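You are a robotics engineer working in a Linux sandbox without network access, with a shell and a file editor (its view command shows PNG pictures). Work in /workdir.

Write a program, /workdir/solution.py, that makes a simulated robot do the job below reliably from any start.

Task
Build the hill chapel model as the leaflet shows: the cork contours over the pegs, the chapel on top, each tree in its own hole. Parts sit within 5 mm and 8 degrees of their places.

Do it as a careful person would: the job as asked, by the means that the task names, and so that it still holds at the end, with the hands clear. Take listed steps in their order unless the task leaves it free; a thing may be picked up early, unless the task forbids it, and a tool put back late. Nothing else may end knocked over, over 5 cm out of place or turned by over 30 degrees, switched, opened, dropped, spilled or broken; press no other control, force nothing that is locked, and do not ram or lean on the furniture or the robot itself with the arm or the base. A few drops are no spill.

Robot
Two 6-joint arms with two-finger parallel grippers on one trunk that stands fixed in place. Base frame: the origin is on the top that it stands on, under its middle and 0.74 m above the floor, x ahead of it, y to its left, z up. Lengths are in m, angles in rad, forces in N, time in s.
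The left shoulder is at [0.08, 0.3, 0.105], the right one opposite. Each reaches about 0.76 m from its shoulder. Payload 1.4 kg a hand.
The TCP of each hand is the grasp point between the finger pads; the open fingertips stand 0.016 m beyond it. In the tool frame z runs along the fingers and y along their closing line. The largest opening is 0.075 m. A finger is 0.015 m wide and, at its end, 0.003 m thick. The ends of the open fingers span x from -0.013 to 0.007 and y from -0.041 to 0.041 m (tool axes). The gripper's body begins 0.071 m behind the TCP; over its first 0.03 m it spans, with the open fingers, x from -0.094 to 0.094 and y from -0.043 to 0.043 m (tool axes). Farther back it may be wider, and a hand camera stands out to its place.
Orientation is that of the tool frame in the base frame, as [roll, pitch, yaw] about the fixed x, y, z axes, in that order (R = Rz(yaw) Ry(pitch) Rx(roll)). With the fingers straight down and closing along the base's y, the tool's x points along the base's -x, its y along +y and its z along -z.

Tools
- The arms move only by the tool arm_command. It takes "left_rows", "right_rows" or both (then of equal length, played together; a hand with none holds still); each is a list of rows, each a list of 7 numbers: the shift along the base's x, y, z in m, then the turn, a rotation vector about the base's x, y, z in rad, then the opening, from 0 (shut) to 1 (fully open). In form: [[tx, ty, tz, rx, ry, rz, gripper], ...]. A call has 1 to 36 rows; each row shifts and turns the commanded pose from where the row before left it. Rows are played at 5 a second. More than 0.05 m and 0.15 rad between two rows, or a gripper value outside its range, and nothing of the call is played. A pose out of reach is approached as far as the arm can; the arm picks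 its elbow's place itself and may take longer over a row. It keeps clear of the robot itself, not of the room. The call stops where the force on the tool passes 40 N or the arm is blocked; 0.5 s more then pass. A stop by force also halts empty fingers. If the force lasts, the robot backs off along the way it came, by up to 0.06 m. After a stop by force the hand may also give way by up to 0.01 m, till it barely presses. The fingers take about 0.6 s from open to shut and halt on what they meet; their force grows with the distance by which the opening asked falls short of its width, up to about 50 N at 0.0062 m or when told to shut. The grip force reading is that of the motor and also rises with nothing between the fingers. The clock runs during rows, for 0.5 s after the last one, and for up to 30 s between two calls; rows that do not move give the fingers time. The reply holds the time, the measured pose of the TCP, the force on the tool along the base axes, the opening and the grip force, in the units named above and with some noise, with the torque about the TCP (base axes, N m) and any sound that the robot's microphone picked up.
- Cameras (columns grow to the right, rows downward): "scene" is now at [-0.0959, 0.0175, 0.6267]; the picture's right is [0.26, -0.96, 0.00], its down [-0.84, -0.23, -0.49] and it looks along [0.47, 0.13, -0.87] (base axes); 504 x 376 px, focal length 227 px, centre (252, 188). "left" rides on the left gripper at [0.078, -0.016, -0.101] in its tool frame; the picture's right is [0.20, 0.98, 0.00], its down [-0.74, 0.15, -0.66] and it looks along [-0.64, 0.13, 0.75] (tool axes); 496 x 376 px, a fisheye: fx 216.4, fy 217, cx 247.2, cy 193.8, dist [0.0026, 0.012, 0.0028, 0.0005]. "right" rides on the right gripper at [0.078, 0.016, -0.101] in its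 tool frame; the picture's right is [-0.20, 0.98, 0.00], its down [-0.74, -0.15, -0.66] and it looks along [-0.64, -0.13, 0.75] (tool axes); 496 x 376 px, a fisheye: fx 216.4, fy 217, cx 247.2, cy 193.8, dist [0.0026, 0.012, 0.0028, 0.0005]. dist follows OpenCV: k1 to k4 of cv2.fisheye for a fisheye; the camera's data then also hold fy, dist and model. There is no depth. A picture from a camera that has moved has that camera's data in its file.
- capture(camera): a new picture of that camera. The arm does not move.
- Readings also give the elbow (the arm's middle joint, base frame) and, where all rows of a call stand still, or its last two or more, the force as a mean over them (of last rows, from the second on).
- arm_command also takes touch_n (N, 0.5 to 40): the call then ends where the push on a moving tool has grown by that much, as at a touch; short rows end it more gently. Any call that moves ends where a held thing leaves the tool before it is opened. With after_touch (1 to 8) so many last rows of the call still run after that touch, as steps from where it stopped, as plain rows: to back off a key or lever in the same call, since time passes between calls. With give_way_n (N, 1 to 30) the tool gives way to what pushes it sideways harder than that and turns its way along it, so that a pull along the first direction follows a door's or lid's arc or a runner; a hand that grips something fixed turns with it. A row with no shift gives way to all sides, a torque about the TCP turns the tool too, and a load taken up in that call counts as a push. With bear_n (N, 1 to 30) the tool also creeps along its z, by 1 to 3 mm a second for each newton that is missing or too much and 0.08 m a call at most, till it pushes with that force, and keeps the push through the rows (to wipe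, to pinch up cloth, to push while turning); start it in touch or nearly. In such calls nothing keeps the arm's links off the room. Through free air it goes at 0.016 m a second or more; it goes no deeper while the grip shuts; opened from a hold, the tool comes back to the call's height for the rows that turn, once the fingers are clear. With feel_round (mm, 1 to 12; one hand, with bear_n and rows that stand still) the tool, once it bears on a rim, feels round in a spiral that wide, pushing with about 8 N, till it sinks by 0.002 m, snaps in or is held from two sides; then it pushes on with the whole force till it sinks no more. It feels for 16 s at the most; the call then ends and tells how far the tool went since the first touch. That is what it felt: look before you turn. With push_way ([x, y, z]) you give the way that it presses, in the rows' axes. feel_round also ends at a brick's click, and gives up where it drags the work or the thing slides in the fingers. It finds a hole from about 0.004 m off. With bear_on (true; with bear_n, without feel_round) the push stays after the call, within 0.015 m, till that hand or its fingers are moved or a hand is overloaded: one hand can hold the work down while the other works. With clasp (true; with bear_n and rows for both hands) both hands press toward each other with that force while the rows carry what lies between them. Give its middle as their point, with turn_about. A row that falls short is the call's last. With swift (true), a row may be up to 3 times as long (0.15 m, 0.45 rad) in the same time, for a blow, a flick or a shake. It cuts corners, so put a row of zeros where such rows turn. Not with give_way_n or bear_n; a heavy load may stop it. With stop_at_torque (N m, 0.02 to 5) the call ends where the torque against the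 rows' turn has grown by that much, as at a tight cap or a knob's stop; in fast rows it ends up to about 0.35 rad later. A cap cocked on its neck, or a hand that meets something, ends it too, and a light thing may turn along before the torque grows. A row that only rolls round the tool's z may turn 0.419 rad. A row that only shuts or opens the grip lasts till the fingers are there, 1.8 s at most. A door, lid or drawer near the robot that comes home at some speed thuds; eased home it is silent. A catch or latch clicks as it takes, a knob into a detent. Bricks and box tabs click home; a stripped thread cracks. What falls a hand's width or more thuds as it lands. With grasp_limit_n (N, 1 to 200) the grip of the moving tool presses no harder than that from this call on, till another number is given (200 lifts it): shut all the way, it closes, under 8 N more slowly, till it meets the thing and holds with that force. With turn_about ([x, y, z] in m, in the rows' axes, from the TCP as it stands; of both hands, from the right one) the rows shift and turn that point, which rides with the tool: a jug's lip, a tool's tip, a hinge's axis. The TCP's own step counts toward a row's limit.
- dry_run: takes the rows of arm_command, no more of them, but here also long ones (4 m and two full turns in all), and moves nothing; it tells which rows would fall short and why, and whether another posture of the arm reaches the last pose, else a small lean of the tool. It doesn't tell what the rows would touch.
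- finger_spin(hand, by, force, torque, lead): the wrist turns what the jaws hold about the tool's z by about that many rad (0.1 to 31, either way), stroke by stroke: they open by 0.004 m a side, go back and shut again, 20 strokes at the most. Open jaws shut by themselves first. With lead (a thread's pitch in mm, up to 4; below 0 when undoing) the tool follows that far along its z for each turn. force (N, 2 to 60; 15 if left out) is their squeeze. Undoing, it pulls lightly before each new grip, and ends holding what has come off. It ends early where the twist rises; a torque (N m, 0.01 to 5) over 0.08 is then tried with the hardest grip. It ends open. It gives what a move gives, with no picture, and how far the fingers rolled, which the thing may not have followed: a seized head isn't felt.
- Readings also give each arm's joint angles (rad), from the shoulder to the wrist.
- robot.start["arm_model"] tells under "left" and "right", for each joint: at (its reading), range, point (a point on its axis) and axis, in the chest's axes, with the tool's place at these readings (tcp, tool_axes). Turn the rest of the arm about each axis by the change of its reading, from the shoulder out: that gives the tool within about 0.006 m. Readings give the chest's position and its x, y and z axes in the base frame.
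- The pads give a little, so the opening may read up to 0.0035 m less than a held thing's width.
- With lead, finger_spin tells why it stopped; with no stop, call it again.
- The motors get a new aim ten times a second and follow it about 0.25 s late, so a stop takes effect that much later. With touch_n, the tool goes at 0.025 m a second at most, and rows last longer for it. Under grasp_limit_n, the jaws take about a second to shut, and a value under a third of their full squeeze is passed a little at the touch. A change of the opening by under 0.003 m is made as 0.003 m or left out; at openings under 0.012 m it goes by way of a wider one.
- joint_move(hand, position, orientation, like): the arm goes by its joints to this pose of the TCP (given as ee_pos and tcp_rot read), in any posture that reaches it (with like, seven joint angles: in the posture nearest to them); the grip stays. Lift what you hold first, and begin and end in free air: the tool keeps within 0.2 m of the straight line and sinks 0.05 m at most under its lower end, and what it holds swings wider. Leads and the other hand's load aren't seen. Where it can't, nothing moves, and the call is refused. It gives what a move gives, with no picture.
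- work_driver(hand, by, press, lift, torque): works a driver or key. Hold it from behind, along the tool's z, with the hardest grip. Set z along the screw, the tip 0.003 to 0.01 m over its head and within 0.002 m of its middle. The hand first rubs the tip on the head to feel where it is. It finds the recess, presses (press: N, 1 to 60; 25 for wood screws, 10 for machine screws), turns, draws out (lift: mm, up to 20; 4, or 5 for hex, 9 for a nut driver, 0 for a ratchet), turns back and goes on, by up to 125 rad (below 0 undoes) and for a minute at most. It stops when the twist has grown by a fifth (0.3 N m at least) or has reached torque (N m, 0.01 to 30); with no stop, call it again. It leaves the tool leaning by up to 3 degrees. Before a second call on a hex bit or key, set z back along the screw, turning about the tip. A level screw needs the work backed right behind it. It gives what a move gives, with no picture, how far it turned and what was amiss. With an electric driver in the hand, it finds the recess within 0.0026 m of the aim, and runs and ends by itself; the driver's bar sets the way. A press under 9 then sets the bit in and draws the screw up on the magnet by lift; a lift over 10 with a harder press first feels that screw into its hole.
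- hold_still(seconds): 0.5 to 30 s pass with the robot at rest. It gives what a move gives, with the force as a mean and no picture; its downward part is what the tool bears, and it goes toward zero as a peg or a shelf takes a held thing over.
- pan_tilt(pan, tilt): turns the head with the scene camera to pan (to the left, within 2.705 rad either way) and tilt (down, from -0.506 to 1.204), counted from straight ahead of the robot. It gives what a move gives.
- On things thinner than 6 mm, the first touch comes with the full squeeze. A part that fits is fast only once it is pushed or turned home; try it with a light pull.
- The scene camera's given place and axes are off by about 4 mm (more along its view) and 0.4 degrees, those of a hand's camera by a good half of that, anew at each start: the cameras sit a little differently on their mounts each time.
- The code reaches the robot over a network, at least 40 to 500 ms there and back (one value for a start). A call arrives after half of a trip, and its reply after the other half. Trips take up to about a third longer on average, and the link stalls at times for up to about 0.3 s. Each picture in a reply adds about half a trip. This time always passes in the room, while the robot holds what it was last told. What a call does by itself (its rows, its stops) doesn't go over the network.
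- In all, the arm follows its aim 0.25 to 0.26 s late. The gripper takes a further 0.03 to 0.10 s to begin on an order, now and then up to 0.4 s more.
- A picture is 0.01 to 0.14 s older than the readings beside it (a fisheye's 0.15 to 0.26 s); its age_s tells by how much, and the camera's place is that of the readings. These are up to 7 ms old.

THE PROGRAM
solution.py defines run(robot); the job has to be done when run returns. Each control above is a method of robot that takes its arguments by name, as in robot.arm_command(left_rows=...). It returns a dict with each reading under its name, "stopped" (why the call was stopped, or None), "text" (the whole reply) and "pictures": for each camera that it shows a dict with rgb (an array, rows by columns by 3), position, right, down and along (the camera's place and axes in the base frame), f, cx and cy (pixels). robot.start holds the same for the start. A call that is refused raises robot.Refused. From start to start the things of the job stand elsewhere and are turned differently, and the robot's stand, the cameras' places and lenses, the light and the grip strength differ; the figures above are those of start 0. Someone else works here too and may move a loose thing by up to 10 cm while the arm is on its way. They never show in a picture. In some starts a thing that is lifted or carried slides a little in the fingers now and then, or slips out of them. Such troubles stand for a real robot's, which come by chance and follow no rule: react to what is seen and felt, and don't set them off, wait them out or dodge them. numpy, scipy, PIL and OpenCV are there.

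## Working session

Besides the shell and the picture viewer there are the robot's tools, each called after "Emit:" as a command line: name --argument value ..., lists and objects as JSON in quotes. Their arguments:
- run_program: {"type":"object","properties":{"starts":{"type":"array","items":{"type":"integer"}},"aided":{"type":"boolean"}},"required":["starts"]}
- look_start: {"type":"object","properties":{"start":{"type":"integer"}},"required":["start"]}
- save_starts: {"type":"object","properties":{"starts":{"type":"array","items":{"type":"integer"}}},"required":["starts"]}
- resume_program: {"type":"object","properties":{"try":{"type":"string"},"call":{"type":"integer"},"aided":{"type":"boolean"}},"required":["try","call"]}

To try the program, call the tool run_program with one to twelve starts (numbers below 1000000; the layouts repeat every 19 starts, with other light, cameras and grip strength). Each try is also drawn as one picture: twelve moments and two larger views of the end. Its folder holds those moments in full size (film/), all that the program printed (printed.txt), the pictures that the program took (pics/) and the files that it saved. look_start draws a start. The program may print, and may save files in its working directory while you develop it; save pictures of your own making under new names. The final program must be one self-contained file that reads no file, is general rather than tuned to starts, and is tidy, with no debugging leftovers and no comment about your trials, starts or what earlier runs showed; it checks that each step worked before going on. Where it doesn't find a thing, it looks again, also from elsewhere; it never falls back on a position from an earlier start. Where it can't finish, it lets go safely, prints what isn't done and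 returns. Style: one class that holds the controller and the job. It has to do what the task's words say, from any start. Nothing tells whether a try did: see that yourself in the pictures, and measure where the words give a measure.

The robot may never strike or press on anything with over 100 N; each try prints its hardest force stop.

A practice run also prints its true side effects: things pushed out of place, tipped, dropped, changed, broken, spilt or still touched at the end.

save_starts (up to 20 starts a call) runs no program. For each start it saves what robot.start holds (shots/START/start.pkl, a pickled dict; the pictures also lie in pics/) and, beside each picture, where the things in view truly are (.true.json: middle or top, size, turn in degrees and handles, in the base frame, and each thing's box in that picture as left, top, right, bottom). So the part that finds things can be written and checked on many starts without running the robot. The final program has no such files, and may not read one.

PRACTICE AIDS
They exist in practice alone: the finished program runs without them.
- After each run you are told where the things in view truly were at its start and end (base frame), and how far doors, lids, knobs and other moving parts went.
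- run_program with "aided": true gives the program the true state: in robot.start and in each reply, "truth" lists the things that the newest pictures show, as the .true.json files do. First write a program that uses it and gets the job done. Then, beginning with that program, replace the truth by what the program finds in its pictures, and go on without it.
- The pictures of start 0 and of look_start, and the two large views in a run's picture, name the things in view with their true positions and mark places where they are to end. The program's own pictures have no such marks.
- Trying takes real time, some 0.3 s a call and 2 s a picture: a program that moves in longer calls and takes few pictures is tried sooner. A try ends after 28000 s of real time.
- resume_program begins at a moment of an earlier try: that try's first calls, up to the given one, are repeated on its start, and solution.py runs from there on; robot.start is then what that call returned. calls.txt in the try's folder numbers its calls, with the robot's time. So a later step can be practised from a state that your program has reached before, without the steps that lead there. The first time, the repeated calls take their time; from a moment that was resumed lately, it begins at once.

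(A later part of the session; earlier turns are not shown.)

```bash
cd /workdir/src; cat b_see.py c_parts.py
```

```text
# --------------------------------------------------------------------------------------- pictures

GAMMA = 1.8
CONTRAST = np.array([[0.2, 0.2, 0.2], [0.7, -0.7, 0], [0.4, 0.4, -0.8]])
PAINT = {name: 100 * np.exp(green + np.array([red - 0.11, 0, blue + 0.08])) for name, (red, blue, green) in COLOURS.items()}


def given_pose(data):
    axes = np.array([data["right"], data["down"], data["along"]]).T
    return pose(Rotation.from_matrix(axes).as_matrix(), data["position"])


def picture(data):
    """A picture with its lens; T is the camera's pose and blockers are the solids in front of it."""
    rgb = np.asarray(data["rgb"], np.float32)
    return Record(rgb=rgb, light=cv2.GaussianBlur((rgb / 255) ** GAMMA, (0, 0), 0.5), T=given_pose(data),
                  focal=np.array([data["f"], data.get("fy", data["f"])]), centre=np.array([data["cx"], data["cy"]]),
                  fisheye=np.array(data["dist"]) if data.get("model") == "fisheye" else None, blockers=[])


def bulge(pic, angle):
    return np.polyval(np.r_[pic.fisheye[::-1], 1], angle ** 2)


def project(pic, points):
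    P = (points - pic.T[:3, 3]) @ pic.T[:3, :3]
    if pic.fisheye is None:
        return P[..., :2] / np.maximum(P[..., 2:], 1e-3) * pic.focal + pic.centre
    radius = np.hypot(P[..., 0], P[..., 1]) + 1e-12
    angle = np.arctan2(radius, P[..., 2])
    return P[..., :2] * (angle * bulge(pic, angle) / radius)[..., None] * pic.focal + pic.centre


def rays(pic, pixels):
    flat = (pixels - pic.centre) / pic.focal
    radius = norm(flat, axis=-1, keepdims=True) + 1e-12
    angle = np.arctan(radius) if pic.fisheye is None else radius
    for _ in range(0 if pic.fisheye is None else 5):
        angle = radius / bulge(pic, angle)
    return np.concatenate([flat * np.sin(angle) / radius, np.cos(angle)], -1) @ pic.T[:3, :3].T


def in_frame(pic, pixels):
    inside = ((pixels > 3) & (pixels < np.array(pic.rgb.shape[1::-1]) - 4)).all(-1)
    return inside if pic.fisheye is None else inside & (norm(pixels - pic.centre, axis=-1) < 236)


def lookup(image, pixels, how=cv2.INTER_CUBIC):
    return cv2.remap(image, pixels.astype(np.float32), None, how, borderMode=cv2.BORDER_REPLICATE)


def crossing(piece, origin, directions):
    """Where rays enter and leave a convex piece, and through which planes."""
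    slopes = directions @ piece.planes[:, :3].T
    slopes[abs(slopes) < 1e-9] = 1e-9
    hits = -(piece.planes[:, :3] @ origin + piece.planes[:, 3]) / slopes
    enter, leave = np.where(slopes < 0, hits, -np.inf), np.where(slopes > 0, hits, np.inf)
    return enter.max(1), leave.min(1), enter.argmax(1), leave.argmin(1)


def cast(solids, eye, directions):
    """Depth and colour of the first solid that each ray meets (infinite and the table's for none)."""
    depth, colour = np.full(len(directions), np.inf), np.tile(PAINT["table"], (len(directions), 1))
    for solid in solids:
        axes = solid.T[:3, :3]
        origin, local = (eye - solid.T[:3, 3]) @ axes, directions @ axes
        for piece in solid.shape.pieces:
            toward = piece.middle - origin
            ahead = local @ toward
            near = np.flatnonzero((toward @ toward - ahead ** 2 < piece.radius ** 2) & (ahead > -piece.radius))
            if not len(near):
                continue
            enter, leave, face, _ = crossing(piece, origin, local[near])
            shade = 0.55 + 0.45 * np.maximum(piece.planes[face, :3] @ axes[2], 0)
            for hole in piece.holes:
                hit = np.flatnonzero(enter < leave)
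                into, out_of = crossing(hole, origin, local[near[hit]])[:2]
                through = (into <= enter[hit] + 1e-5) & (enter[hit] < out_of)
                enter[hit[through]], shade[hit[through]] = out_of[through], 0.4
            first = (enter < leave) & (enter > 0.012) & (enter < depth[near])
            depth[near[first]] = enter[first]
            colour[near[first]] = PAINT[piece.colour] * shade[first, None]
    return depth, colour


def outline_segments(piece, eye):
    """The edges of a piece; of a round one, its silhouette as seen from eye."""
    if not piece.smooth:
        return piece.starts, piece.ends
    corners, ahead = piece.rings.reshape(-1, 3), piece.middle - eye
    flat = (corners - eye) / ((corners - eye) @ ahead)[:, None] @ np.linalg.svd(ahead[None])[2][1:].T
    rim = corners[cv2.convexHull(flat.astype(np.float32), returnPoints=False).ravel()]
    return rim, np.roll(rim, -1, 0)


def expected_edges(pic, targets, blockers):
    """Points on the edges that the targets should show, with the change of colour across each."""
    eye, solids, starts, ends, owners = pic.T[:3, 3], targets + blockers, [], [], []
    for number, solid in enumerate(targets):
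        local_eye = apply(inverse(solid.T), eye[None])[0]
        for part in [part for piece in solid.shape.pieces for part in (piece, *piece.holes)]:
            a, b = outline_segments(part, local_eye)
            starts.append(apply(solid.T, a))
            ends.append(apply(solid.T, b))
            owners += [number] * len(a)
    starts, ends = np.vstack(starts), np.vstack(ends)
    lengths = norm(project(pic, starts) - project(pic, ends), axis=1)
    points, segment = along(starts, ends, np.clip(lengths // 3 + (lengths > 1), 0, 60).astype(int))
    pixels, ranges = project(pic, points), norm(points - eye, axis=1)
    keep = np.flatnonzero(in_frame(pic, pixels))
    keep = keep[cast(solids, eye, (points - eye)[keep] / ranges[keep, None])[0] > ranges[keep] - 0.0012]
    points, segment, pixels, ranges = points[keep], segment[keep], pixels[keep], ranges[keep]
    motion = np.stack([project(pic, points + 1e-6 * axis) - pixels for axis in (X, Y, Z)], -1) * 1e6
    across = (motion @ (ends - starts)[segment, :, None])[:, ::-1, 0] * (-1, 1)
    across /= norm(across, axis=1, keepdims=True) + 1e-12
    beside = pixels + np.array([-2, -0.6, 0.6, 2])[:, None, None] * across
    colours = cast(solids, eye, rays(pic, beside.reshape(-1, 2)))[1].reshape(4, -1, 3) @ CONTRAST.T
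    before, step, after = np.diff(colours, axis=0)
    strength, owner = norm(step, axis=1), np.array(owners, int)[segment]
    clean = (strength > 7) & (norm(before, axis=1) + norm(after, axis=1) < 0.6 * strength)
    slope = (across[:, None] @ motion)[:, 0]
    slack = np.array([solid.shape.slack for solid in targets])[owner]
    edges = dict(pixel=pixels, across=across, step=step, strength=strength, owner=owner,
                 twist=np.c_[slope, np.cross(points, slope)], noise=np.hypot(0.35, slack * pic.focal[0] / ranges))
    return Record(**{key: values[clean] for key, values in edges.items()})


def seen_edges(pic, edges, reach):
    """How many pixels across from each expected edge point a like edge lies, and how clear it is."""
    if not len(reach):
        return np.zeros(0), np.zeros(0)
    offsets, row = np.arange(-reach.max() - 1.5, reach.max() + 1.6, 0.5), np.arange(len(reach))
    lines = edges.pixel[:, None] + offsets[:, None] * edges.across[:, None]
    sideways = edges.across[:, None, ::-1] * (1, -1)
    light = np.maximum(sum(lookup(pic.light, lines + k * sideways) for k in (-1, 0, 1)) / 3, 1e-4)
    profile = 255 * light ** (1 / GAMMA) @ CONTRAST.T
    steps, offsets = profile[:, 4:] - profile[:, :-4], offsets[2:-2]
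    likeness = (steps @ edges.step[:, :, None])[..., 0] / edges.strength[:, None]
    quality = np.maximum(likeness, 0) ** 2 / (norm(steps, axis=2) + 1e-6)
    away = offsets[1:-1] / reach[:, None]
    peaks = (likeness[:, 1:-1] >= likeness[:, :-2]) & (likeness[:, 1:-1] > likeness[:, 2:]) & (abs(away) <= 1)
    votes = peaks * np.minimum(quality[:, 1:-1], 0.8 * edges.strength[:, None]) * np.exp(-0.5 * away ** 2)
    best = votes.argmax(1) + 1
    quality = quality[row, best] * (votes.max(1) > 0)
    # Blur is symmetric in linear light, so the edge's place is refined there.
    steps = light[:, 4:] - light[:, :-4]
    rise = (steps @ (steps[row, best] / light[row, best + 2])[:, :, None])[..., 0]
    for _ in range(2):
        uphill = 1 * (rise[row, best + 1] > rise[row, best]) - (rise[row, best - 1] > rise[row, best])
        best = np.clip(best + uphill, 1, len(offsets) - 2)
    a, b, c = rise[row, best - 1], rise[row, best], rise[row, best + 1]
    found = offsets[best] + np.clip(0.25 * (a - c) / np.minimum(a - 2 * b + c, -1e-9), -0.5, 0.5)
    return found, np.minimum(quality / 12, 1) * (quality > np.maximum(2.5, 0.15 * edges.strength))


def robust_step(rows, errors, clarity, noise, reach, prior, start):
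    """A Kalman step that ignores outliers; rows and errors were taken at the offset start.

    Gives the pull (prior @ pull is the new offset), the information and the errors that remain."""
    errors, step = errors + rows @ start, start
    for share in np.geomspace(0.5, 0.12, 6):
        outlier = (errors - rows @ step) / np.maximum(1.5 * noise, share * reach)
        weights = clarity / ((1 + outlier ** 2) * np.maximum(noise, reach / 6)) ** 2
        information = rows.T @ (rows * weights[:, None])
        pull = np.linalg.solve(np.eye(len(prior)) + information @ prior, rows.T @ (weights * errors))
        step = prior @ pull
    return pull, information, errors - rows @ step


def agreement(edges, errors, clarity, count):
    """For each of count owners, how many of its edge points were found and how many were expected."""
    weight = np.minimum(edges.strength / 20, 1)
    found = (clarity > 0) & (abs(errors) < np.minimum(2 * edges.noise, 3))
    return np.bincount(edges.owner, weight * found, count), np.bincount(edges.owner, weight, count)


def fit_alone(body, T, sigmas, pics):
    """Fit one shape to pictures with known cameras: its pose and its edge points found and expected."""
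    start, prior = T, np.diag(np.square(sigmas))
    for span in (2.0, 1.2, 0.7, 0.35, 0):
        parts = []
        for pic in pics:
            edges = expected_edges(pic, [Record(shape=body, T=T)], pic.blockers)
            rows = edges.twist @ lever(np.eye(3), T[:3, 3])
            reach = np.clip(span * norm(rows * sigmas, axis=1), 2, 24)
            edges.noise += 0.2
            parts.append((rows, *seen_edges(pic, edges, reach), edges.noise, reach, edges.strength, edges.owner))
        rows, errors, clarity, noise, reach, strength, owner = map(np.concatenate, zip(*parts))
        pull, _, errors = robust_step(rows, errors, clarity, noise, reach, prior, between(start, T))
        T = nudged(start, prior @ pull)
    found, expected = agreement(Record(strength=strength, noise=noise, owner=owner), errors, clarity, 1)
    return T, found[0], expected[0]


# ---------------------------------------------------------------------------------- finding things

CELL = 0.004
GRID = np.stack(np.meshgrid(np.arange(0, 1.0, CELL), np.arange(-0.7, 0.9, CELL), indexing="ij"), -1)


def prepare_search(pic, known):
    """Note where a picture shows none of the known solids, and how its colours differ from the table's."""
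    pixels = np.stack(np.meshgrid(*map(np.arange, pic.rgb.shape[1::-1])), -1)[::2, ::2]
    eye, directions = pic.T[:3, 3], rays(pic, pixels)
    free = np.isinf(cast(known, eye, directions.reshape(-1, 3))[0]).reshape(pixels.shape[:2]) & in_frame(pic, pixels)
    pic.free = cv2.erode(np.float32(free), np.ones((3, 3)))
    red, green, blue = np.log(cv2.GaussianBlur(pic.rgb, (0, 0), 0.7) + 2).transpose(2, 0, 1)
    tones = np.stack([red - green, blue - green, green], -1)
    floor = eye + directions * (eye[2] / np.maximum(-directions[..., 2:], 1e-3))
    near = free & (norm(floor - (0.35, 0.1, 0), axis=-1) < 0.5)
    bare = tones[::2, ::2][near if near.sum() > 200 else in_frame(pic, pixels)]
    blueness = bare[:, 1] - bare[:, 0]
    pic.tones = tones - np.median(bare[blueness >= np.percentile(blueness, 60)], 0)


def colour_maps(pics, colour, grid, z):
    """How far the pictures show a colour, and how far the table's, at the grid's points at height z."""
    def odds(tones, name):
        mean = np.array(COLOURS[name]) - (0, 0, 0.15 * (name != "table"))
        return np.exp(-0.5 * (((tones - mean) / np.r_[0.045 + 0.2 * abs(mean[:2]), 0.4]) ** 2).sum(-1))

    points, total, weights = np.dstack([grid, np.full(grid.shape[:2], z)]), 0, 1e-6
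    for pic in pics:
        pixels, ranges = project(pic, points), norm(points - pic.T[:3, 3], axis=-1)
        tones = lookup(pic.tones, pixels, cv2.INTER_LINEAR)
        weight = in_frame(pic, pixels) * lookup(pic.free, pixels / 2, cv2.INTER_NEAREST) / ranges ** 2
        both = np.array([odds(tones, colour), odds(tones, "table")])
        total, weights = total + weight * both / (both.sum(0) + 0.03), weights + weight
    return np.float32(total / weights)


def table_cells(pics):
    """The cells of the grid that lie on the table, and those of them that are seen to be bare."""
    bare = cv2.erode(np.uint8(colour_maps(pics, "stone", GRID, 0)[1] > 0.6), np.ones((5, 5)))
    _, patches, sizes, _ = cv2.connectedComponentsWithStats(bare)
    bare &= sizes[patches, cv2.CC_STAT_AREA] > 0.03 * bare.sum()
    cells = np.argwhere(bare)[:, ::-1].astype(np.int32)
    outline = cv2.fillConvexPoly(np.zeros_like(bare), cv2.convexHull(cells), 1) if len(cells) else bare + 1
    return [cv2.dilate(mask, np.ones((5, 5))) > 0 for mask in (outline, bare)]


def cells_at(points):
    """The index of the grid's cells under points."""
    cells = np.clip(np.round((points[..., :2] - GRID[0, 0]) / CELL).astype(int), 0, np.array(GRID.shape[:2]) - 1)
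    return cells[..., 0], cells[..., 1]


def likely_poses(body, rest, turns, pics, allowed, count):
    """The poses (rest, turned and shifted to allowed cells) whose level sections match the colours best."""
    crop = tuple(slice(max(cells.min() - int(body.radius / CELL), 0), cells.max() + int(body.radius / CELL))
                 for cells in np.nonzero(allowed))
    grid, allowed = GRID[crop], allowed[crop]
    heights = apply(rest, body.corners)[:, 2]
    size = int((norm(apply(rest, body.corners)[:, :2], axis=1).max() + 0.016) / CELL)
    cells = np.stack(np.meshgrid(*[np.arange(-size, size + 1) * CELL] * 2, indexing="ij"), -1)
    shares = (0.9,) if np.ptp(heights) < 0.015 else (0.02, 0.08) if np.ptp(heights) > 0.2 else (0.15, 0.28, 0.45, 0.6)
    sections = []
    for z in heights.min() + np.ptp(heights) * np.array(shares):
        points = apply(inverse(rest), np.dstack([cells, np.full(cells.shape[:2], z)]))
        for colour in {piece.colour for piece in body.pieces} - {"wood", "bark"}:
            outside = distance(Record(pieces=[p for p in body.pieces if p.colour == colour]), points)
            inside, ring = outside < 0.0005, (outside > 0.002) & (outside < 0.012)
            if inside.sum() > 6:
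                kernel = (inside / inside.sum() - ring / ring.sum()).astype(np.float32)
                sections.append((np.subtract(*colour_maps(pics, colour, grid, z)), kernel))
    peaks = []
    for yaw in turns:
        warp = cv2.getRotationMatrix2D((size, size), np.degrees(yaw), 1)
        score = sum(cv2.filter2D(colours, -1, cv2.warpAffine(kernel, warp, kernel.shape), borderType=cv2.BORDER_CONSTANT)
                    for colours, kernel in sections) / len(sections)
        for cell in np.argwhere(allowed & (score > 0.2) & (score == cv2.dilate(score, np.ones((9, 9))))):
            peaks.append((score[tuple(cell)], *grid[tuple(cell)], yaw))
    chosen = []
    for _, x, y, yaw in sorted(peaks, reverse=True):
        rivals = [other for u, v, other in chosen if np.hypot(x - u, y - v) < 0.6 * body.radius]
        if len(chosen) < count and len(rivals) < 3 and all(np.cos(yaw - other) < 0.93 for other in rivals):
            chosen.append((x, y, yaw))
    return [shift(x, y) @ spin(Z, yaw) @ rest for x, y, yaw in chosen]


# ------------------------------------------------------------------------------------------ parts

FOLDS = {"nave": 2, "tower": 4, "spire": 4, "spruce": 24, "birch": 24}
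TREES = ("spruce", "birch")
TILTS = np.radians(np.arange(-30, 61, 5))


def stages():
    """The leaflet's steps. Each lists seats: the kind of part, its pose on the baseboard, and the
    height above that pose at which it first meets its peg or hole."""
    def seat(kind, x, y, z, mouth):
        return Record(name=f"{kind} at ({x:.3f}, {y:.3f})", kind=kind, T=shift(x, y, z), mouth=mouth, part=None)

    levels = {name: BOARD_TOP + LAYER * number for number, name in enumerate(OUTLINES)}
    summit = levels["smallest"] + LAYER
    return [*[[seat(name, 0, 0, z, PEG_TOP - z)] for name, z in levels.items()],
            [seat(kind, x, 0, summit, PEG_TOP - summit) for kind, x in (("nave", WIDE_PEG), ("tower", SQUARE_PEG))],
            [seat("spire", SQUARE_PEG, 0, summit + 0.058, 0.008)],
            [seat(kind, x, y, levels[name], LAYER) for name, holes in TREE_HOLES.items() for kind, x, y in holes]]


def likenesses(kind):
    """The turns that leave a part looking the same."""
    return spin(Z, np.linspace(0, 2 * np.pi, FOLDS.get(kind, 1), endpoint=False))


def misfit(kind, T, goal):
    """The step from a goal to a part's pose T, but for turns that don't show."""
    step = min((between(goal @ turn, T) for turn in likenesses(kind)), key=lambda step: norm(step[3:]))
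    return step * np.r_[np.ones(5), kind not in TREES]


def pinches(centre, heading, width, play, cost=0.0, pad=None):
    """Tool poses, from two sides and at all tilts, that pinch across heading at centre. pad is the
    tool's point that gets there; without it the fingertips go as low as the part's underside allows."""
    found = []
    for turn, tilt in product((heading, heading + np.pi), TILTS):
        leaning = spin(Y, -tilt) @ FINGERS_DOWN
        if pad is None:
            finger = apply(leaning, FINGERS[1].dots)
            tip = finger[finger[:, 2] < finger[:, 2].min() + 0.008]
            tool = shift(-(tip[:, 0].min() + tip[:, 0].max()) / 2, 0, 0.002 - tip[:, 2].min()) @ leaning
        else:
            tool = leaning @ shift(*-np.array(pad))
        found.append((shift(*centre) @ spin(Z, turn) @ tool, width, min(play, (FULL_OPENING - width) / 2),
                      cost + 1.5 * (tilt - 0.25) ** 2))
    return found


def grasp_table(grasps):
    return Record(**dict(zip(("T", "width", "play", "cost"), map(np.array, zip(*grasps)))))


def grasps_of(kind):
    """The ways to hold a part. A contour is pinched between its window and its rim."""
    if kind in OUTLINES:
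        piece = SHAPES[kind].pieces[0]
        rim = along(piece.starts, piece.ends, np.full(len(piece.starts), 8))[0]
        found = []
        for axis, sign in ((1, 1), (1, -1), (0, -1)) if kind != "smallest" else [(1, 1)]:
            strip = rim[abs(rim[:, 1 - axis]) < 0.008, axis] * sign
            inner = WINDOW[axis] / 2 if kind != "smallest" else strip.min()
            centre = np.eye(3)[axis] * sign * (strip.max() + inner) / 2
            width = strip.max() - inner
            found += pinches(centre, (1 - axis) * np.pi / 2, width, 0.008, 0.5 * (width > 0.062) + 0.2 * (axis == 0))
    elif kind == "nave":
        found = pinches((0, 0, 0.017), 0, 0.034, 0.01, pad=(-0.003, 0, 0.006))
    elif kind == "tower":
        found = [way for heading in (0, np.pi / 2) for z, cost in ((0.044, 0), (0.052, 0.3))
                 for way in pinches((0, 0, z), heading, 0.028, 0.01, cost, (-0.002, 0, 0.008))]
    elif kind == "spire":
        found = [way for heading in (0, np.pi / 2) for way in pinches((0, 0, 0), heading, 0.028, 0.01)]
    else:
        z, width = (0.031, 0.02) if kind == "spruce" else (0.034, 0.022)
        found = pinches((0, 0, z), 0, width, 0.008, pad=(-0.003, 0, 0.006))[:len(TILTS)]
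    return grasp_table(found)


def pick_out(grasps, which):
    return Record(**{key: values[which] for key, values in vars(grasps).items()})


def rise(mouth):
    """How far a part is lifted to be clear of its place."""
    return max(mouth, 0.006) + 0.006


def backed_off(tool, lift, retreat):
    """A tool pose lifted, then drawn back halfway between straight up and along the fingers."""
    back = Z - tool[..., :3, 2]
    return pose(position=np.multiply.outer(lift, Z) + retreat * back / norm(back, axis=-1, keepdims=True)) @ tool


GRASPS = {kind: grasps_of(kind) for kind in [*OUTLINES, *FOLDS]}
PRESSES = grasp_table(pinches((0, 0, LAYER), 0, 0.044, 0))
FLAT = np.array([1, 1, 0, 0, 0, 1])
DRIFT = np.array([0.001, 0.001, 0.001, 0.0015, 0.0015, 0.0015])
STIFFNESS = np.array([80, 80, 80, 25, 10, 10])
JOLT = np.array([0.004, 0.004, 0.004, 0.06, 0.06, 0.06])
RETREAT, RELEASE = 0.055, 1.0
SCATTER = 0.002
SLIDE = np.array([0.0008, 0.0003, 0.0008, 0.008, 0.03, 0.012])
SNUG = np.array([0.0003, 0.0003, 0.00005, 0.0005, 0.0005, 0.008])
BOUNDS = np.array([0.003, 0.003, 0.0025, 0.06, 0.06, 0.07])
```

```bash
cd /workdir/src; cat d_class.py e_move.py
```

```text
class ChapelBuilder:
    """Sees, plans and moves the two arms to build the model."""

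    def __init__(self, robot):
        self.robot, self.state, self.spread = robot, np.zeros(0), np.zeros((0, 0))
        self.arms = [self.new_arm(name) for name in SIDES]
        head = self.new_node("head", None, np.eye(4), [0] * 6)
        self.scene = self.new_node("scene", head, np.eye(4), [0.004] * 3 + [0.007] * 3 + [0.3] * 3)
        self.things = {}
        for name in ["baseboard", "leaflet", *OUTLINES, "rack", *RACK_ROW, "tower", "spire", "nave"]:
            kind = name.split()[0]
            self.things[name] = self.new_node(name, None, None, [0] * 6, kind=kind, shape=SHAPES[kind], sure=False, missed=0)
        self.board, self.rack, self.stages = self.things["baseboard"], self.things["rack"], stages()
        self.table = self.bare = self.latest = None
        self.read(robot.start)

    # ------------------------------------------------------------------------------- the estimate

    def new_node(self, name, parent, T, sigmas, **fields):
        """A frame that rides on a parent (None: the table), with its errors in the filter's state."""
        block = slice(len(self.state), len(self.state) + len(sigmas))
        self.state, self.spread = np.pad(self.state, (0, len(sigmas))), np.pad(self.spread, (0, len(sigmas)))
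        self.spread[block, block] = np.diag(np.square(sigmas))
        return Record(name=name, parent=parent, T=T, block=block, **fields)

    def new_arm(self, name):
        """Each joint's reading errs by an offset, by sag under load, by play and by a drifting rest."""
        start = self.robot.start
        foot = self.new_node("foot", None, shift(0.06, 0.3 * SIDES[name]), [0.007] * 3 + [0.015] * 3)
        tool = pose(Rotation.from_euler("xyz", start[name + "_tcp_rot"]).as_matrix(), start[name + "_ee_pos"])
        q = joint_angles(inverse(foot.T) @ tool)
        arm = self.new_node(name, foot, None, np.r_[[0.04] * 6, 0, 0.002, 0.003, 0.01, 0.01, 0.01, [0.002] * 6, DRIFT],
                            side=SIDES[name], q=q, command=q, parked=np.array([q[0], -0.3, 1.12, 1.5, 0, 0]), held=None,
                            grip=FULL_OPENING, play=np.zeros(6), bias=np.zeros(6), friction=np.ones(6))
        arm.camera = self.new_node(name, arm, inverse(tool) @ given_pose(start["pictures"][name]),
                                   [0.002] * 3 + [0.006] * 3 + [0.5, 0.5, 0.3])
        return arm

    def read(self, reply):
        for arm in self.arms:
            tool = pose(Rotation.from_euler("xyz", reply[arm.name + "_tcp_rot"]).as_matrix(), reply[arm.name + "_ee_pos"])
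            self.note_motion(arm, tool)
            arm.opening = reply[arm.name + "_opening"]

    def note_motion(self, arm, tool):
        """Take a new reading of the tool's pose; the drifting part of the error fades as the arm moves."""
        q = joint_angles(inverse(arm.parent.T) @ tool)
        drift = slice(arm.block.stop - 6, arm.block.stop)
        fade = np.exp(-abs(q - arm.q).sum() / 0.4)
        self.state[drift] *= fade
        self.spread[drift] *= fade
        self.spread[:, drift] *= fade
        self.spread[drift, drift] += np.diag((1 - fade ** 2) * DRIFT ** 2)
        arm.play, arm.q = np.clip(arm.play + (q - arm.q) / 0.004, -1, 1), q
        arm.causes = np.array([np.ones(6), gravity_torques(q), arm.play, np.ones(6)])

    def joint_errors(self, arm, state):
        return (state[arm.block].reshape(4, 6) * arm.causes).sum(0)

    def placement(self, node, state):
        """A node's pose, and the twist that it gets from a change of the state."""
        if node is None:
            return np.eye(4), np.zeros((6, len(state)))
        base, twists = self.placement(node.parent, state)
        if node in self.arms:
            frames = base @ links(node.q + self.joint_errors(node, state))
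            twists[:, node.block] = (joint_twists(frames)[:, None] * node.causes).reshape(6, -1)
            return frames[-1], twists
        T = base @ nudged(node.T, state[node.block])
        twists[:, node.block][:, :6] = lever(base[:3, :3], T[:3, 3])
        return T, twists

    def where(self, node):
        return self.placement(node, self.state)[0]

    def put_node(self, node, parent, T, sigmas):
        """Start afresh with a node at pose T on a parent."""
        node.parent, node.T, node.sure = parent, T, True
        self.state[node.block] = self.spread[node.block] = self.spread[:, node.block] = 0
        self.loosen(node, sigmas)

    def loosened(self, spread, node, sigmas):
        """The spread with more doubt about an arm's joints or a thing's pose; a held one turns about the pads."""
        spread, last, causes = spread.copy(), slice(node.block.stop - 6, node.block.stop), np.diag(sigmas)
        if node.parent in self.arms:
            causes = lever(np.eye(3), 0.008 * Z - node.T[:3, 3]) @ causes
        spread[last, last] += causes @ causes.T
        return spread

    def loosen(self, node, sigmas):
        self.spread = self.loosened(self.spread, node, sigmas)

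    def relative(self, node, parent):
        return inverse(self.where(parent)) @ self.where(node)

    def arm_solids(self, arm, q, opening):
        """Fingers, hand and links for joint readings q."""
        frames = np.moveaxis(self.where(arm.parent) @ links(q + self.joint_errors(arm, self.state)), -3, 0)
        parts = [(FINGERS[side], frames[-1] @ shift(y=side * opening / 2)) for side in FINGERS]
        parts += [(HANDS[arm.side], frames[-1]), *zip(LINK_SHAPES[::-1], frames[3::-1])]
        return [Record(shape=body, T=T) for body, T in parts]

    def robot_solids(self, without=None, parked=False):
        solids = [solid for arm in self.arms if arm is not without
                  for solid in self.arm_solids(arm, arm.parked if parked else arm.q, arm.opening)]
        return solids + [Record(shape=STAND, T=np.eye(4))]

    def solids(self, things):
        return [Record(shape=thing.shape, T=self.where(thing)) for thing in things]

    def is_mounted(self, thing):
        return any(seat.part is thing for stage in self.stages for seat in stage)

    def sure_things(self):
        return [thing for thing in self.things.values() if thing.sure and getattr(thing.parent, "sure", True)]

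    # ------------------------------------------------------------------------------------- seeing

    def fit(self, data, camera, things, spread):
        """The state and spread that a picture leads to, and how well each thing then agrees with it."""
        pic, state, arm = picture(data), self.state, camera.parent
        focal, centre = pic.focal, pic.centre
        carried = [(thing, thing.shape, np.eye(4)) for thing in things]
        blockers = self.robot_solids(without=arm)
        if arm in self.arms:
            carried += [(arm, FINGERS[side], shift(y=side * arm.opening / 2)) for side in FINGERS]
            carried += [(arm, HANDS[arm.side], np.eye(4))]
            blockers += self.arm_solids(arm, arm.q, arm.opening)[-2:]
        edged = [item for item in carried if item[1].slack and not (item[0] is arm and arm.held)]
        hiding = [item for item in carried if not item[1].slack or (item[0] is arm and arm.held)]
        for turn in range(9):
            pic.T, camera_twists = self.placement(camera, state)
            lens = state[camera.block][6:]
            pic.centre, pic.focal = centre + lens[:2], focal + lens[2]
            placed = [self.placement(node, state) for node, _, _ in edged]
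            targets = [Record(shape=body, T=T @ offset) for (_, body, offset), (T, _) in zip(edged, placed)]
            pic.blockers = blockers + [Record(shape=body, T=self.placement(node, state)[0] @ offset)
                                       for node, body, offset in hiding]
            edges = expected_edges(pic, targets, pic.blockers)
            rows = np.zeros((len(edges.owner), len(state)))
            for number, (_, twists) in enumerate(placed):
                rows[edges.owner == number] = edges.twist[edges.owner == number] @ (twists - camera_twists)
            rows[:, camera.block][:, 6:] = np.c_[edges.across, (edges.across * (edges.pixel - centre) / focal).sum(1)]
            used = np.flatnonzero(rows.any(0) & (spread.diagonal() > 0))
            rows, prior = rows[:, used], spread[np.ix_(used, used)]
            doubt = np.sqrt(((rows @ prior) * rows).sum(1) + edges.noise ** 2)
            reach = np.maximum(np.minimum(3 * doubt, 30) * 0.65 ** turn, np.maximum(2, 2.5 * edges.noise))
            errors, clarity = seen_edges(pic, edges, reach)
            weights = clarity / (1 + np.bincount(edges.owner)[edges.owner] / 60)
            pull, information, errors = robust_step(rows, errors, weights, edges.noise, reach, prior, (state - self.state)[used])
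            state = self.state + spread[:, used] @ pull
            if turn and (reach <= np.maximum(2, 2.5 * edges.noise)).all():
                break
        spread = spread - spread[:, used] @ np.linalg.solve(np.eye(len(used)) + information @ prior, information) @ spread[used]
        found, expected = agreement(edges, errors, clarity, len(edged))
        names = [thing.name for thing in things]
        pic.T, pic.blockers, pic.edges, pic.errors = self.placement(camera, state)[0], pic.blockers + targets[len(things):], edges, errors * np.where(clarity > 0, 1, np.nan)
        pic.found, pic.expected = dict(zip(names, found)), dict(zip(names, expected))
        pic.share = {name: (pic.found[name] + 1) / (pic.expected[name] + 1) for name in names}
        return Record(pic=pic, state=state, spread=(spread + spread.T) / 2)

    def absorb(self, data, camera, wanted=None):
        """Correct the estimate by a picture. Things that it shows a little off are followed; those
        that it doesn't show where they should be are no longer sure."""
        if camera is self.scene:
            camera.parent.T = given_pose(data)
        else:
            self.note_motion(camera.parent, given_pose(data) @ inverse(camera.T))
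        things, spread = self.sure_things(), self.spread
        best = self.fit(data, camera, things, spread)
        loose = [thing for thing in things if best.pic.expected[thing.name] > 15 and not self.is_mounted(thing)]
        doubtful = [thing for thing in loose if best.pic.share[thing.name] < 0.5]
        for _ in range(2 if doubtful else 0):
            wider = self.spread
            for thing in doubtful:
                wider = self.loosened(wider, thing, JOLT * (FLAT if thing.parent is None else 1))
            trial = self.fit(data, camera, things, wider)
            better = [thing for thing in doubtful if trial.pic.share[thing.name] > max(0.55, best.pic.share[thing.name] + 0.2)]
            if len(better) == len(doubtful):
                best, spread = trial, wider
            if len(better) in (0, len(doubtful)):
                break
            doubtful = better
        for thing in loose:
            shortfall = 0.35 * best.pic.expected[thing.name] - best.pic.found[thing.name]
            thing.missed = max(thing.missed + shortfall, 0) if best.pic.share[thing.name] < 0.5 else 0
        lost = [thing for thing in loose if thing.missed > (8 if thing is wanted else 25)]
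        for thing in lost:
            thing.sure, thing.missed = thing.parent in lost, 0
        if lost:
            best = self.fit(data, camera, self.sure_things(), spread)
        self.state, self.spread, self.latest = best.state, best.spread, best.pic
        return best.pic

    def look(self, camera, wanted=None):
        return self.absorb(self.robot.capture(camera=camera.name)["pictures"][camera.name], camera, wanted)

    def search(self, thing, pics):
        """Look for a thing, with what rides on it, on the table in pictures; true if it is found."""
        riders = [moved(piece, rider.T) for rider in self.things.values() if rider.parent is thing and rider.sure
                  for piece in rider.shape.pieces]
        body = shape(*thing.shape.pieces, *riders, slack=0.0005) if riders else thing.shape
        others = self.solids(self.sure_things())
        pics = [Record(**{**vars(pic), "blockers": pic.blockers + others}) for pic in pics]
        for pic in pics:
            prepare_search(pic, pic.blockers)
        allowed = cv2.dilate(np.uint8(self.table), np.ones((41, 41))) > 0 if thing.kind == "leaflet" else self.table
        turns = np.arange(0, 2 * np.pi / FOLDS.get(thing.kind, 1) - 0.01, np.pi / 18)
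        sigmas = np.array([0.003 + 0.07 * body.radius] * 3 + [0.12] * 3) * FLAT
        fits = [fit_alone(body, T, sigmas, pics) for T in likely_poses(body, np.eye(4), turns, pics, allowed, 8)]
        share, T = max([(found / (expected + 8), T) for T, found, expected in fits], key=lambda fit: fit[0], default=(0, None))
        if share < 0.45:
            return False
        if self.board.T is not None:
            T = max(T @ likenesses(thing.kind), key=lambda turned: turned[:3, 0] @ self.where(self.board)[:3, 0])
        self.put_node(thing, None, T, sigmas * 0.6)
        return True

    # ------------------------------------------------------------------------------------- moving

    def readings_for(self, arm, T):
        """The joint readings at which the tool is truly at T."""
        return joint_angles(inverse(self.where(arm.parent)) @ T) - self.joint_errors(arm, self.state)

    def tool_at(self, arm, q):
        return self.where(arm.parent) @ links(q + self.joint_errors(arm, self.state))[..., -1, :, :]

    def drive(self, arm, waypoints, pace=0.012, grip=None, free=True):
        """Go through joint readings, aiming ahead of each joint by its friction, which is learnt
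        in free air. True unless the move was stopped."""
        commands, before, senses = [arm.command], arm.q, np.zeros(6)
        for q in waypoints:
            moving = abs(q - before) > 0.0005
            lead = arm.bias + np.sign(q - before) * moving * arm.friction * friction_lags(q)
            commands += [before + lead] * int(abs(q - before).max() > 0.1) + [q + lead]
            senses, before = np.where(moving, np.sign(q - before), senses), q
        aims = [arm.command]
        for a, b in zip(commands, commands[1:]):
            fine = links(np.linspace(a, b, 9))[:, -1]
            steps = np.array([between(A, B) for A, B in zip(fine, fine[1:])])
            count = 8 * max(norm(steps[:, :3], axis=1).max() / pace, norm(steps[:, 3:], axis=1).max() / 0.13)
            aims += list(np.linspace(a, b, int(count) + 2)[1:])
        aims = np.array(aims + aims[-1:])
        poses = links(aims)[:, -1]
        arm.grip = arm.grip if grip is None else float(np.clip(grip, 0, FULL_OPENING))
        rows = [[*between(A, B).tolist(), arm.grip / FULL_OPENING] for A, B in zip(poses, poses[1:])]
        for first in range(0, len(rows), 36):
            reply = self.robot.arm_command(**{arm.name + "_rows": rows[first:first + 36]})
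            self.read(reply)
            if reply["stopped"]:
                # A stop leaves the aim on the path, as far along as the tool got.
                path = np.linspace(aims[:-1], aims[1:], 20).reshape(-1, 6)
                apart = (links(path)[:, -1] - links(arm.q)[-1]) * (0.1, 0.1, 0.1, 1)
                arm.command = path[norm(apart, axis=(1, 2)).argmin()]
                return False
        arm.command, lags = commands[-1], friction_lags(arm.q)
        surprise = free * abs(senses) * np.clip(arm.command - arm.q - arm.bias - senses * arm.friction * lags, -0.008, 0.008)
        arm.bias += 0.35 * surprise
        arm.friction = np.clip(arm.friction + 0.1 * senses * surprise / lags, 0.6, 1.6)
        return True

    def glide(self, arm, poses, pace=0.016, **options):
        """Move the tool in straight lines through true poses."""
        path = [self.where(arm)]
        for T in poses:
            start, step = path[-1], between(path[-1], T)
            path += [nudged(start, share * step) for share in np.linspace(0, 1, int(norm(step[:3]) / 0.015) + 2)[1:]]
        return self.drive(arm, np.clip(self.readings_for(arm, np.array(path[1:])), LOWEST, HIGHEST), pace, **options)

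    def settle(self, arm, T, point, weights, tolerance, tries=3, **options):
        """Bring the tool to pose T, as judged at a point in its frame. Each joint that moves stops a
        little at random, so only those move that gain more than that. Gives the error that remains."""
        for attempt in range(tries + 1):
            frames = self.where(arm.parent) @ links(arm.q + self.joint_errors(arm, self.state))
            here = frames[-1] @ shift(*point)
            error = weights * between(here, T @ shift(*point))
            effects = weights[:, None] * (lever(np.eye(3), -here[:3, 3]) @ joint_twists(frames))
            effects = effects * np.array(list(product((0, 1), repeat=6)))[:, None]
            steps = np.linalg.solve(effects.swapaxes(1, 2) @ effects + 2e-5 * np.eye(6), (error @ effects)[..., None])
            risks = ((effects @ steps)[..., 0] - error) ** 2 + ((SCATTER * effects) ** 2).sum(2)
            step = steps[risks.sum(1).argmin(), :, 0]
            if norm(error) < tolerance or attempt == tries or not step.any():
                break
            if not self.drive(arm, [np.clip(arm.q + step, LOWEST, HIGHEST)], **options):
                return np.inf
        return norm(error)

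    def shove(self, arm, T, point, force):
        """Aim the tool at pose T and bear straight down at a point in its frame, then ease off."""
        frames = links(arm.q)
        rise = (lever(np.eye(3), -apply(frames[-1], point[None])[0]) @ joint_twists(frames))[2]
        aim = np.clip(self.readings_for(arm, T) - force * rise / STIFFNESS, LOWEST, HIGHEST)
        if self.drive(arm, [aim], 0.008, free=False):
            self.drive(arm, [arm.q], 0.04, free=False)

    def clearance(self, arm, q, opening, solids, load=None, enough=0.02):
        """How far the arm at readings q stays from things, the table and the robot; bulky parts count
        as nearer. load: a shape and its pose in the tool's frame."""
        moving = self.arm_solids(arm, q, opening)
        spares = [0, 0, 0.004, 0.008, 0.008, 0.008]
        pairs = list(zip(moving, spares))
        if load:
            pairs.append((Record(shape=load[0], T=moving[2].T @ load[1]), 0))
        fixed = solids + self.robot_solids(without=arm, parked=True)
        gaps = np.full(len(q), enough)
        for number, (solid, spare) in enumerate(pairs):
            gaps = np.minimum(gaps, apply(solid.T, solid.shape.corners)[..., 2].min(-1) - spare)
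            for other in fixed + (moving[-2:] if number not in (3, 4, 5) else []):
                spare_too = spare + (0.008 if other.shape.slack is None else 2 * other.shape.slack)
                gaps = np.minimum(gaps, gap(solid.shape, solid.T, other.shape, other.T, enough + spare_too) - spare_too)
        return gaps

    def obstacles(self, *but):
        return self.solids(thing for thing in self.things.values()
                           if thing.T is not None and thing.parent not in self.arms and thing not in but)

    def load_of(self, arm):
        return arm.held and (arm.held.shape, self.relative(arm.held, arm))

    def raised(self, arm, q, height, tuck):
        """Readings that lift the tool to a height, drawn in by tuck or as far as the arm's length asks."""
        T = links(q)[-1]
        inward = min(tuck, max(0, norm(T[:2, 3]) - 0.22)) + np.linspace(0, 0.3, 31)
        options = joint_angles(shift(-inward * np.cos(q[0]), -inward * np.sin(q[0]), max(0, height - T[2, 3])) @ T)
        return np.clip(options[np.argmax(options[:, 2] > 0.6)], LOWEST, HIGHEST)

    def route(self, arm, goal, opening):
        """Waypoints to the readings goal that pass well over everything, or None."""
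        things, load = self.obstacles(), self.load_of(arm)
        top = max([PEG_TOP] + [apply(solid.T, solid.shape.corners)[:, 2].max() for solid in things if solid.shape.radius < 0.2])
        best = (0.0, None)
        for extra, tuck in product((0.06, 0.12, 0.2), (0, 0.07, 0.15)):
            path = [arm.q, *[self.raised(arm, q, top + extra, tuck) for q in (arm.q, goal)], goal]
            if abs(goal - arm.q).max() < 0.35 and (extra, tuck) == (0.06, 0):
                path = [arm.q, goal]
            q = np.vstack([np.linspace(a, b, int(abs(b - a).max() / 0.04) + 2) for a, b in zip(path, path[1:])])
            gaps = self.clearance(arm, q, opening, things, load)
            tools = links(q)[:, -1, :3, 3]
            wanted = np.min([gaps[end] - 0.002 + 0.15 * norm(tools - tools[end], axis=1) for end in (0, -1)], 0)
            margin = (gaps - np.minimum(wanted, 0.018)).min()
            if margin >= 0:
                return path[1:]
            if gaps.min() > best[0]:
                best = (gaps.min(), path[1:])
        return best[1]

    def travel(self, arm, goal, grip=None):
        """Go to the readings goal through free air, with the other arm parked; true on arrival."""
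        if goal is not arm.parked and not all(self.park(other) for other in self.arms if other is not arm):
            return False
        path = self.route(arm, goal, max(arm.opening, grip or 0))
        return path is not None and self.drive(arm, path, 0.04, grip)

    def park(self, arm):
        return abs(arm.q - arm.parked).max() < 0.08 or self.travel(arm, arm.parked)

    def view(self, arm, target, turn=0.0):
        """Take a picture of a place from well above, with the hand turned so far from facing it."""
        facing = np.arctan2(*(target - self.where(arm.parent)[:3, 3])[1::-1])
        tilt, heading, away = np.array(list(product(np.radians(range(0, 61, 10)), np.radians(range(-90, 91, 15)), (0.17, 0.22, 0.28, 0.35)))).T
        tools = shift(*target) @ spin(Z, facing + heading) @ spin(Y, -tilt) @ FINGERS_DOWN @ shift(z=-away)
        q = self.readings_for(arm, tools)
        costs = abs(heading - turn) + 2 * abs(tilt - 0.4) + 6 * away
        order = [i for i in np.argsort(costs) if leeway(q[i]) > 0.05 and tools[i, 2, 3] > 0.16][:60]
        clear = self.clearance(arm, q[order], FULL_OPENING, self.obstacles(), self.load_of(arm), 0.04) > 0.035 if order else []
        for i in np.array(order, int)[clear][:3]:
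            if self.travel(arm, q[i]):
                return self.look(arm.camera)
        return None
```

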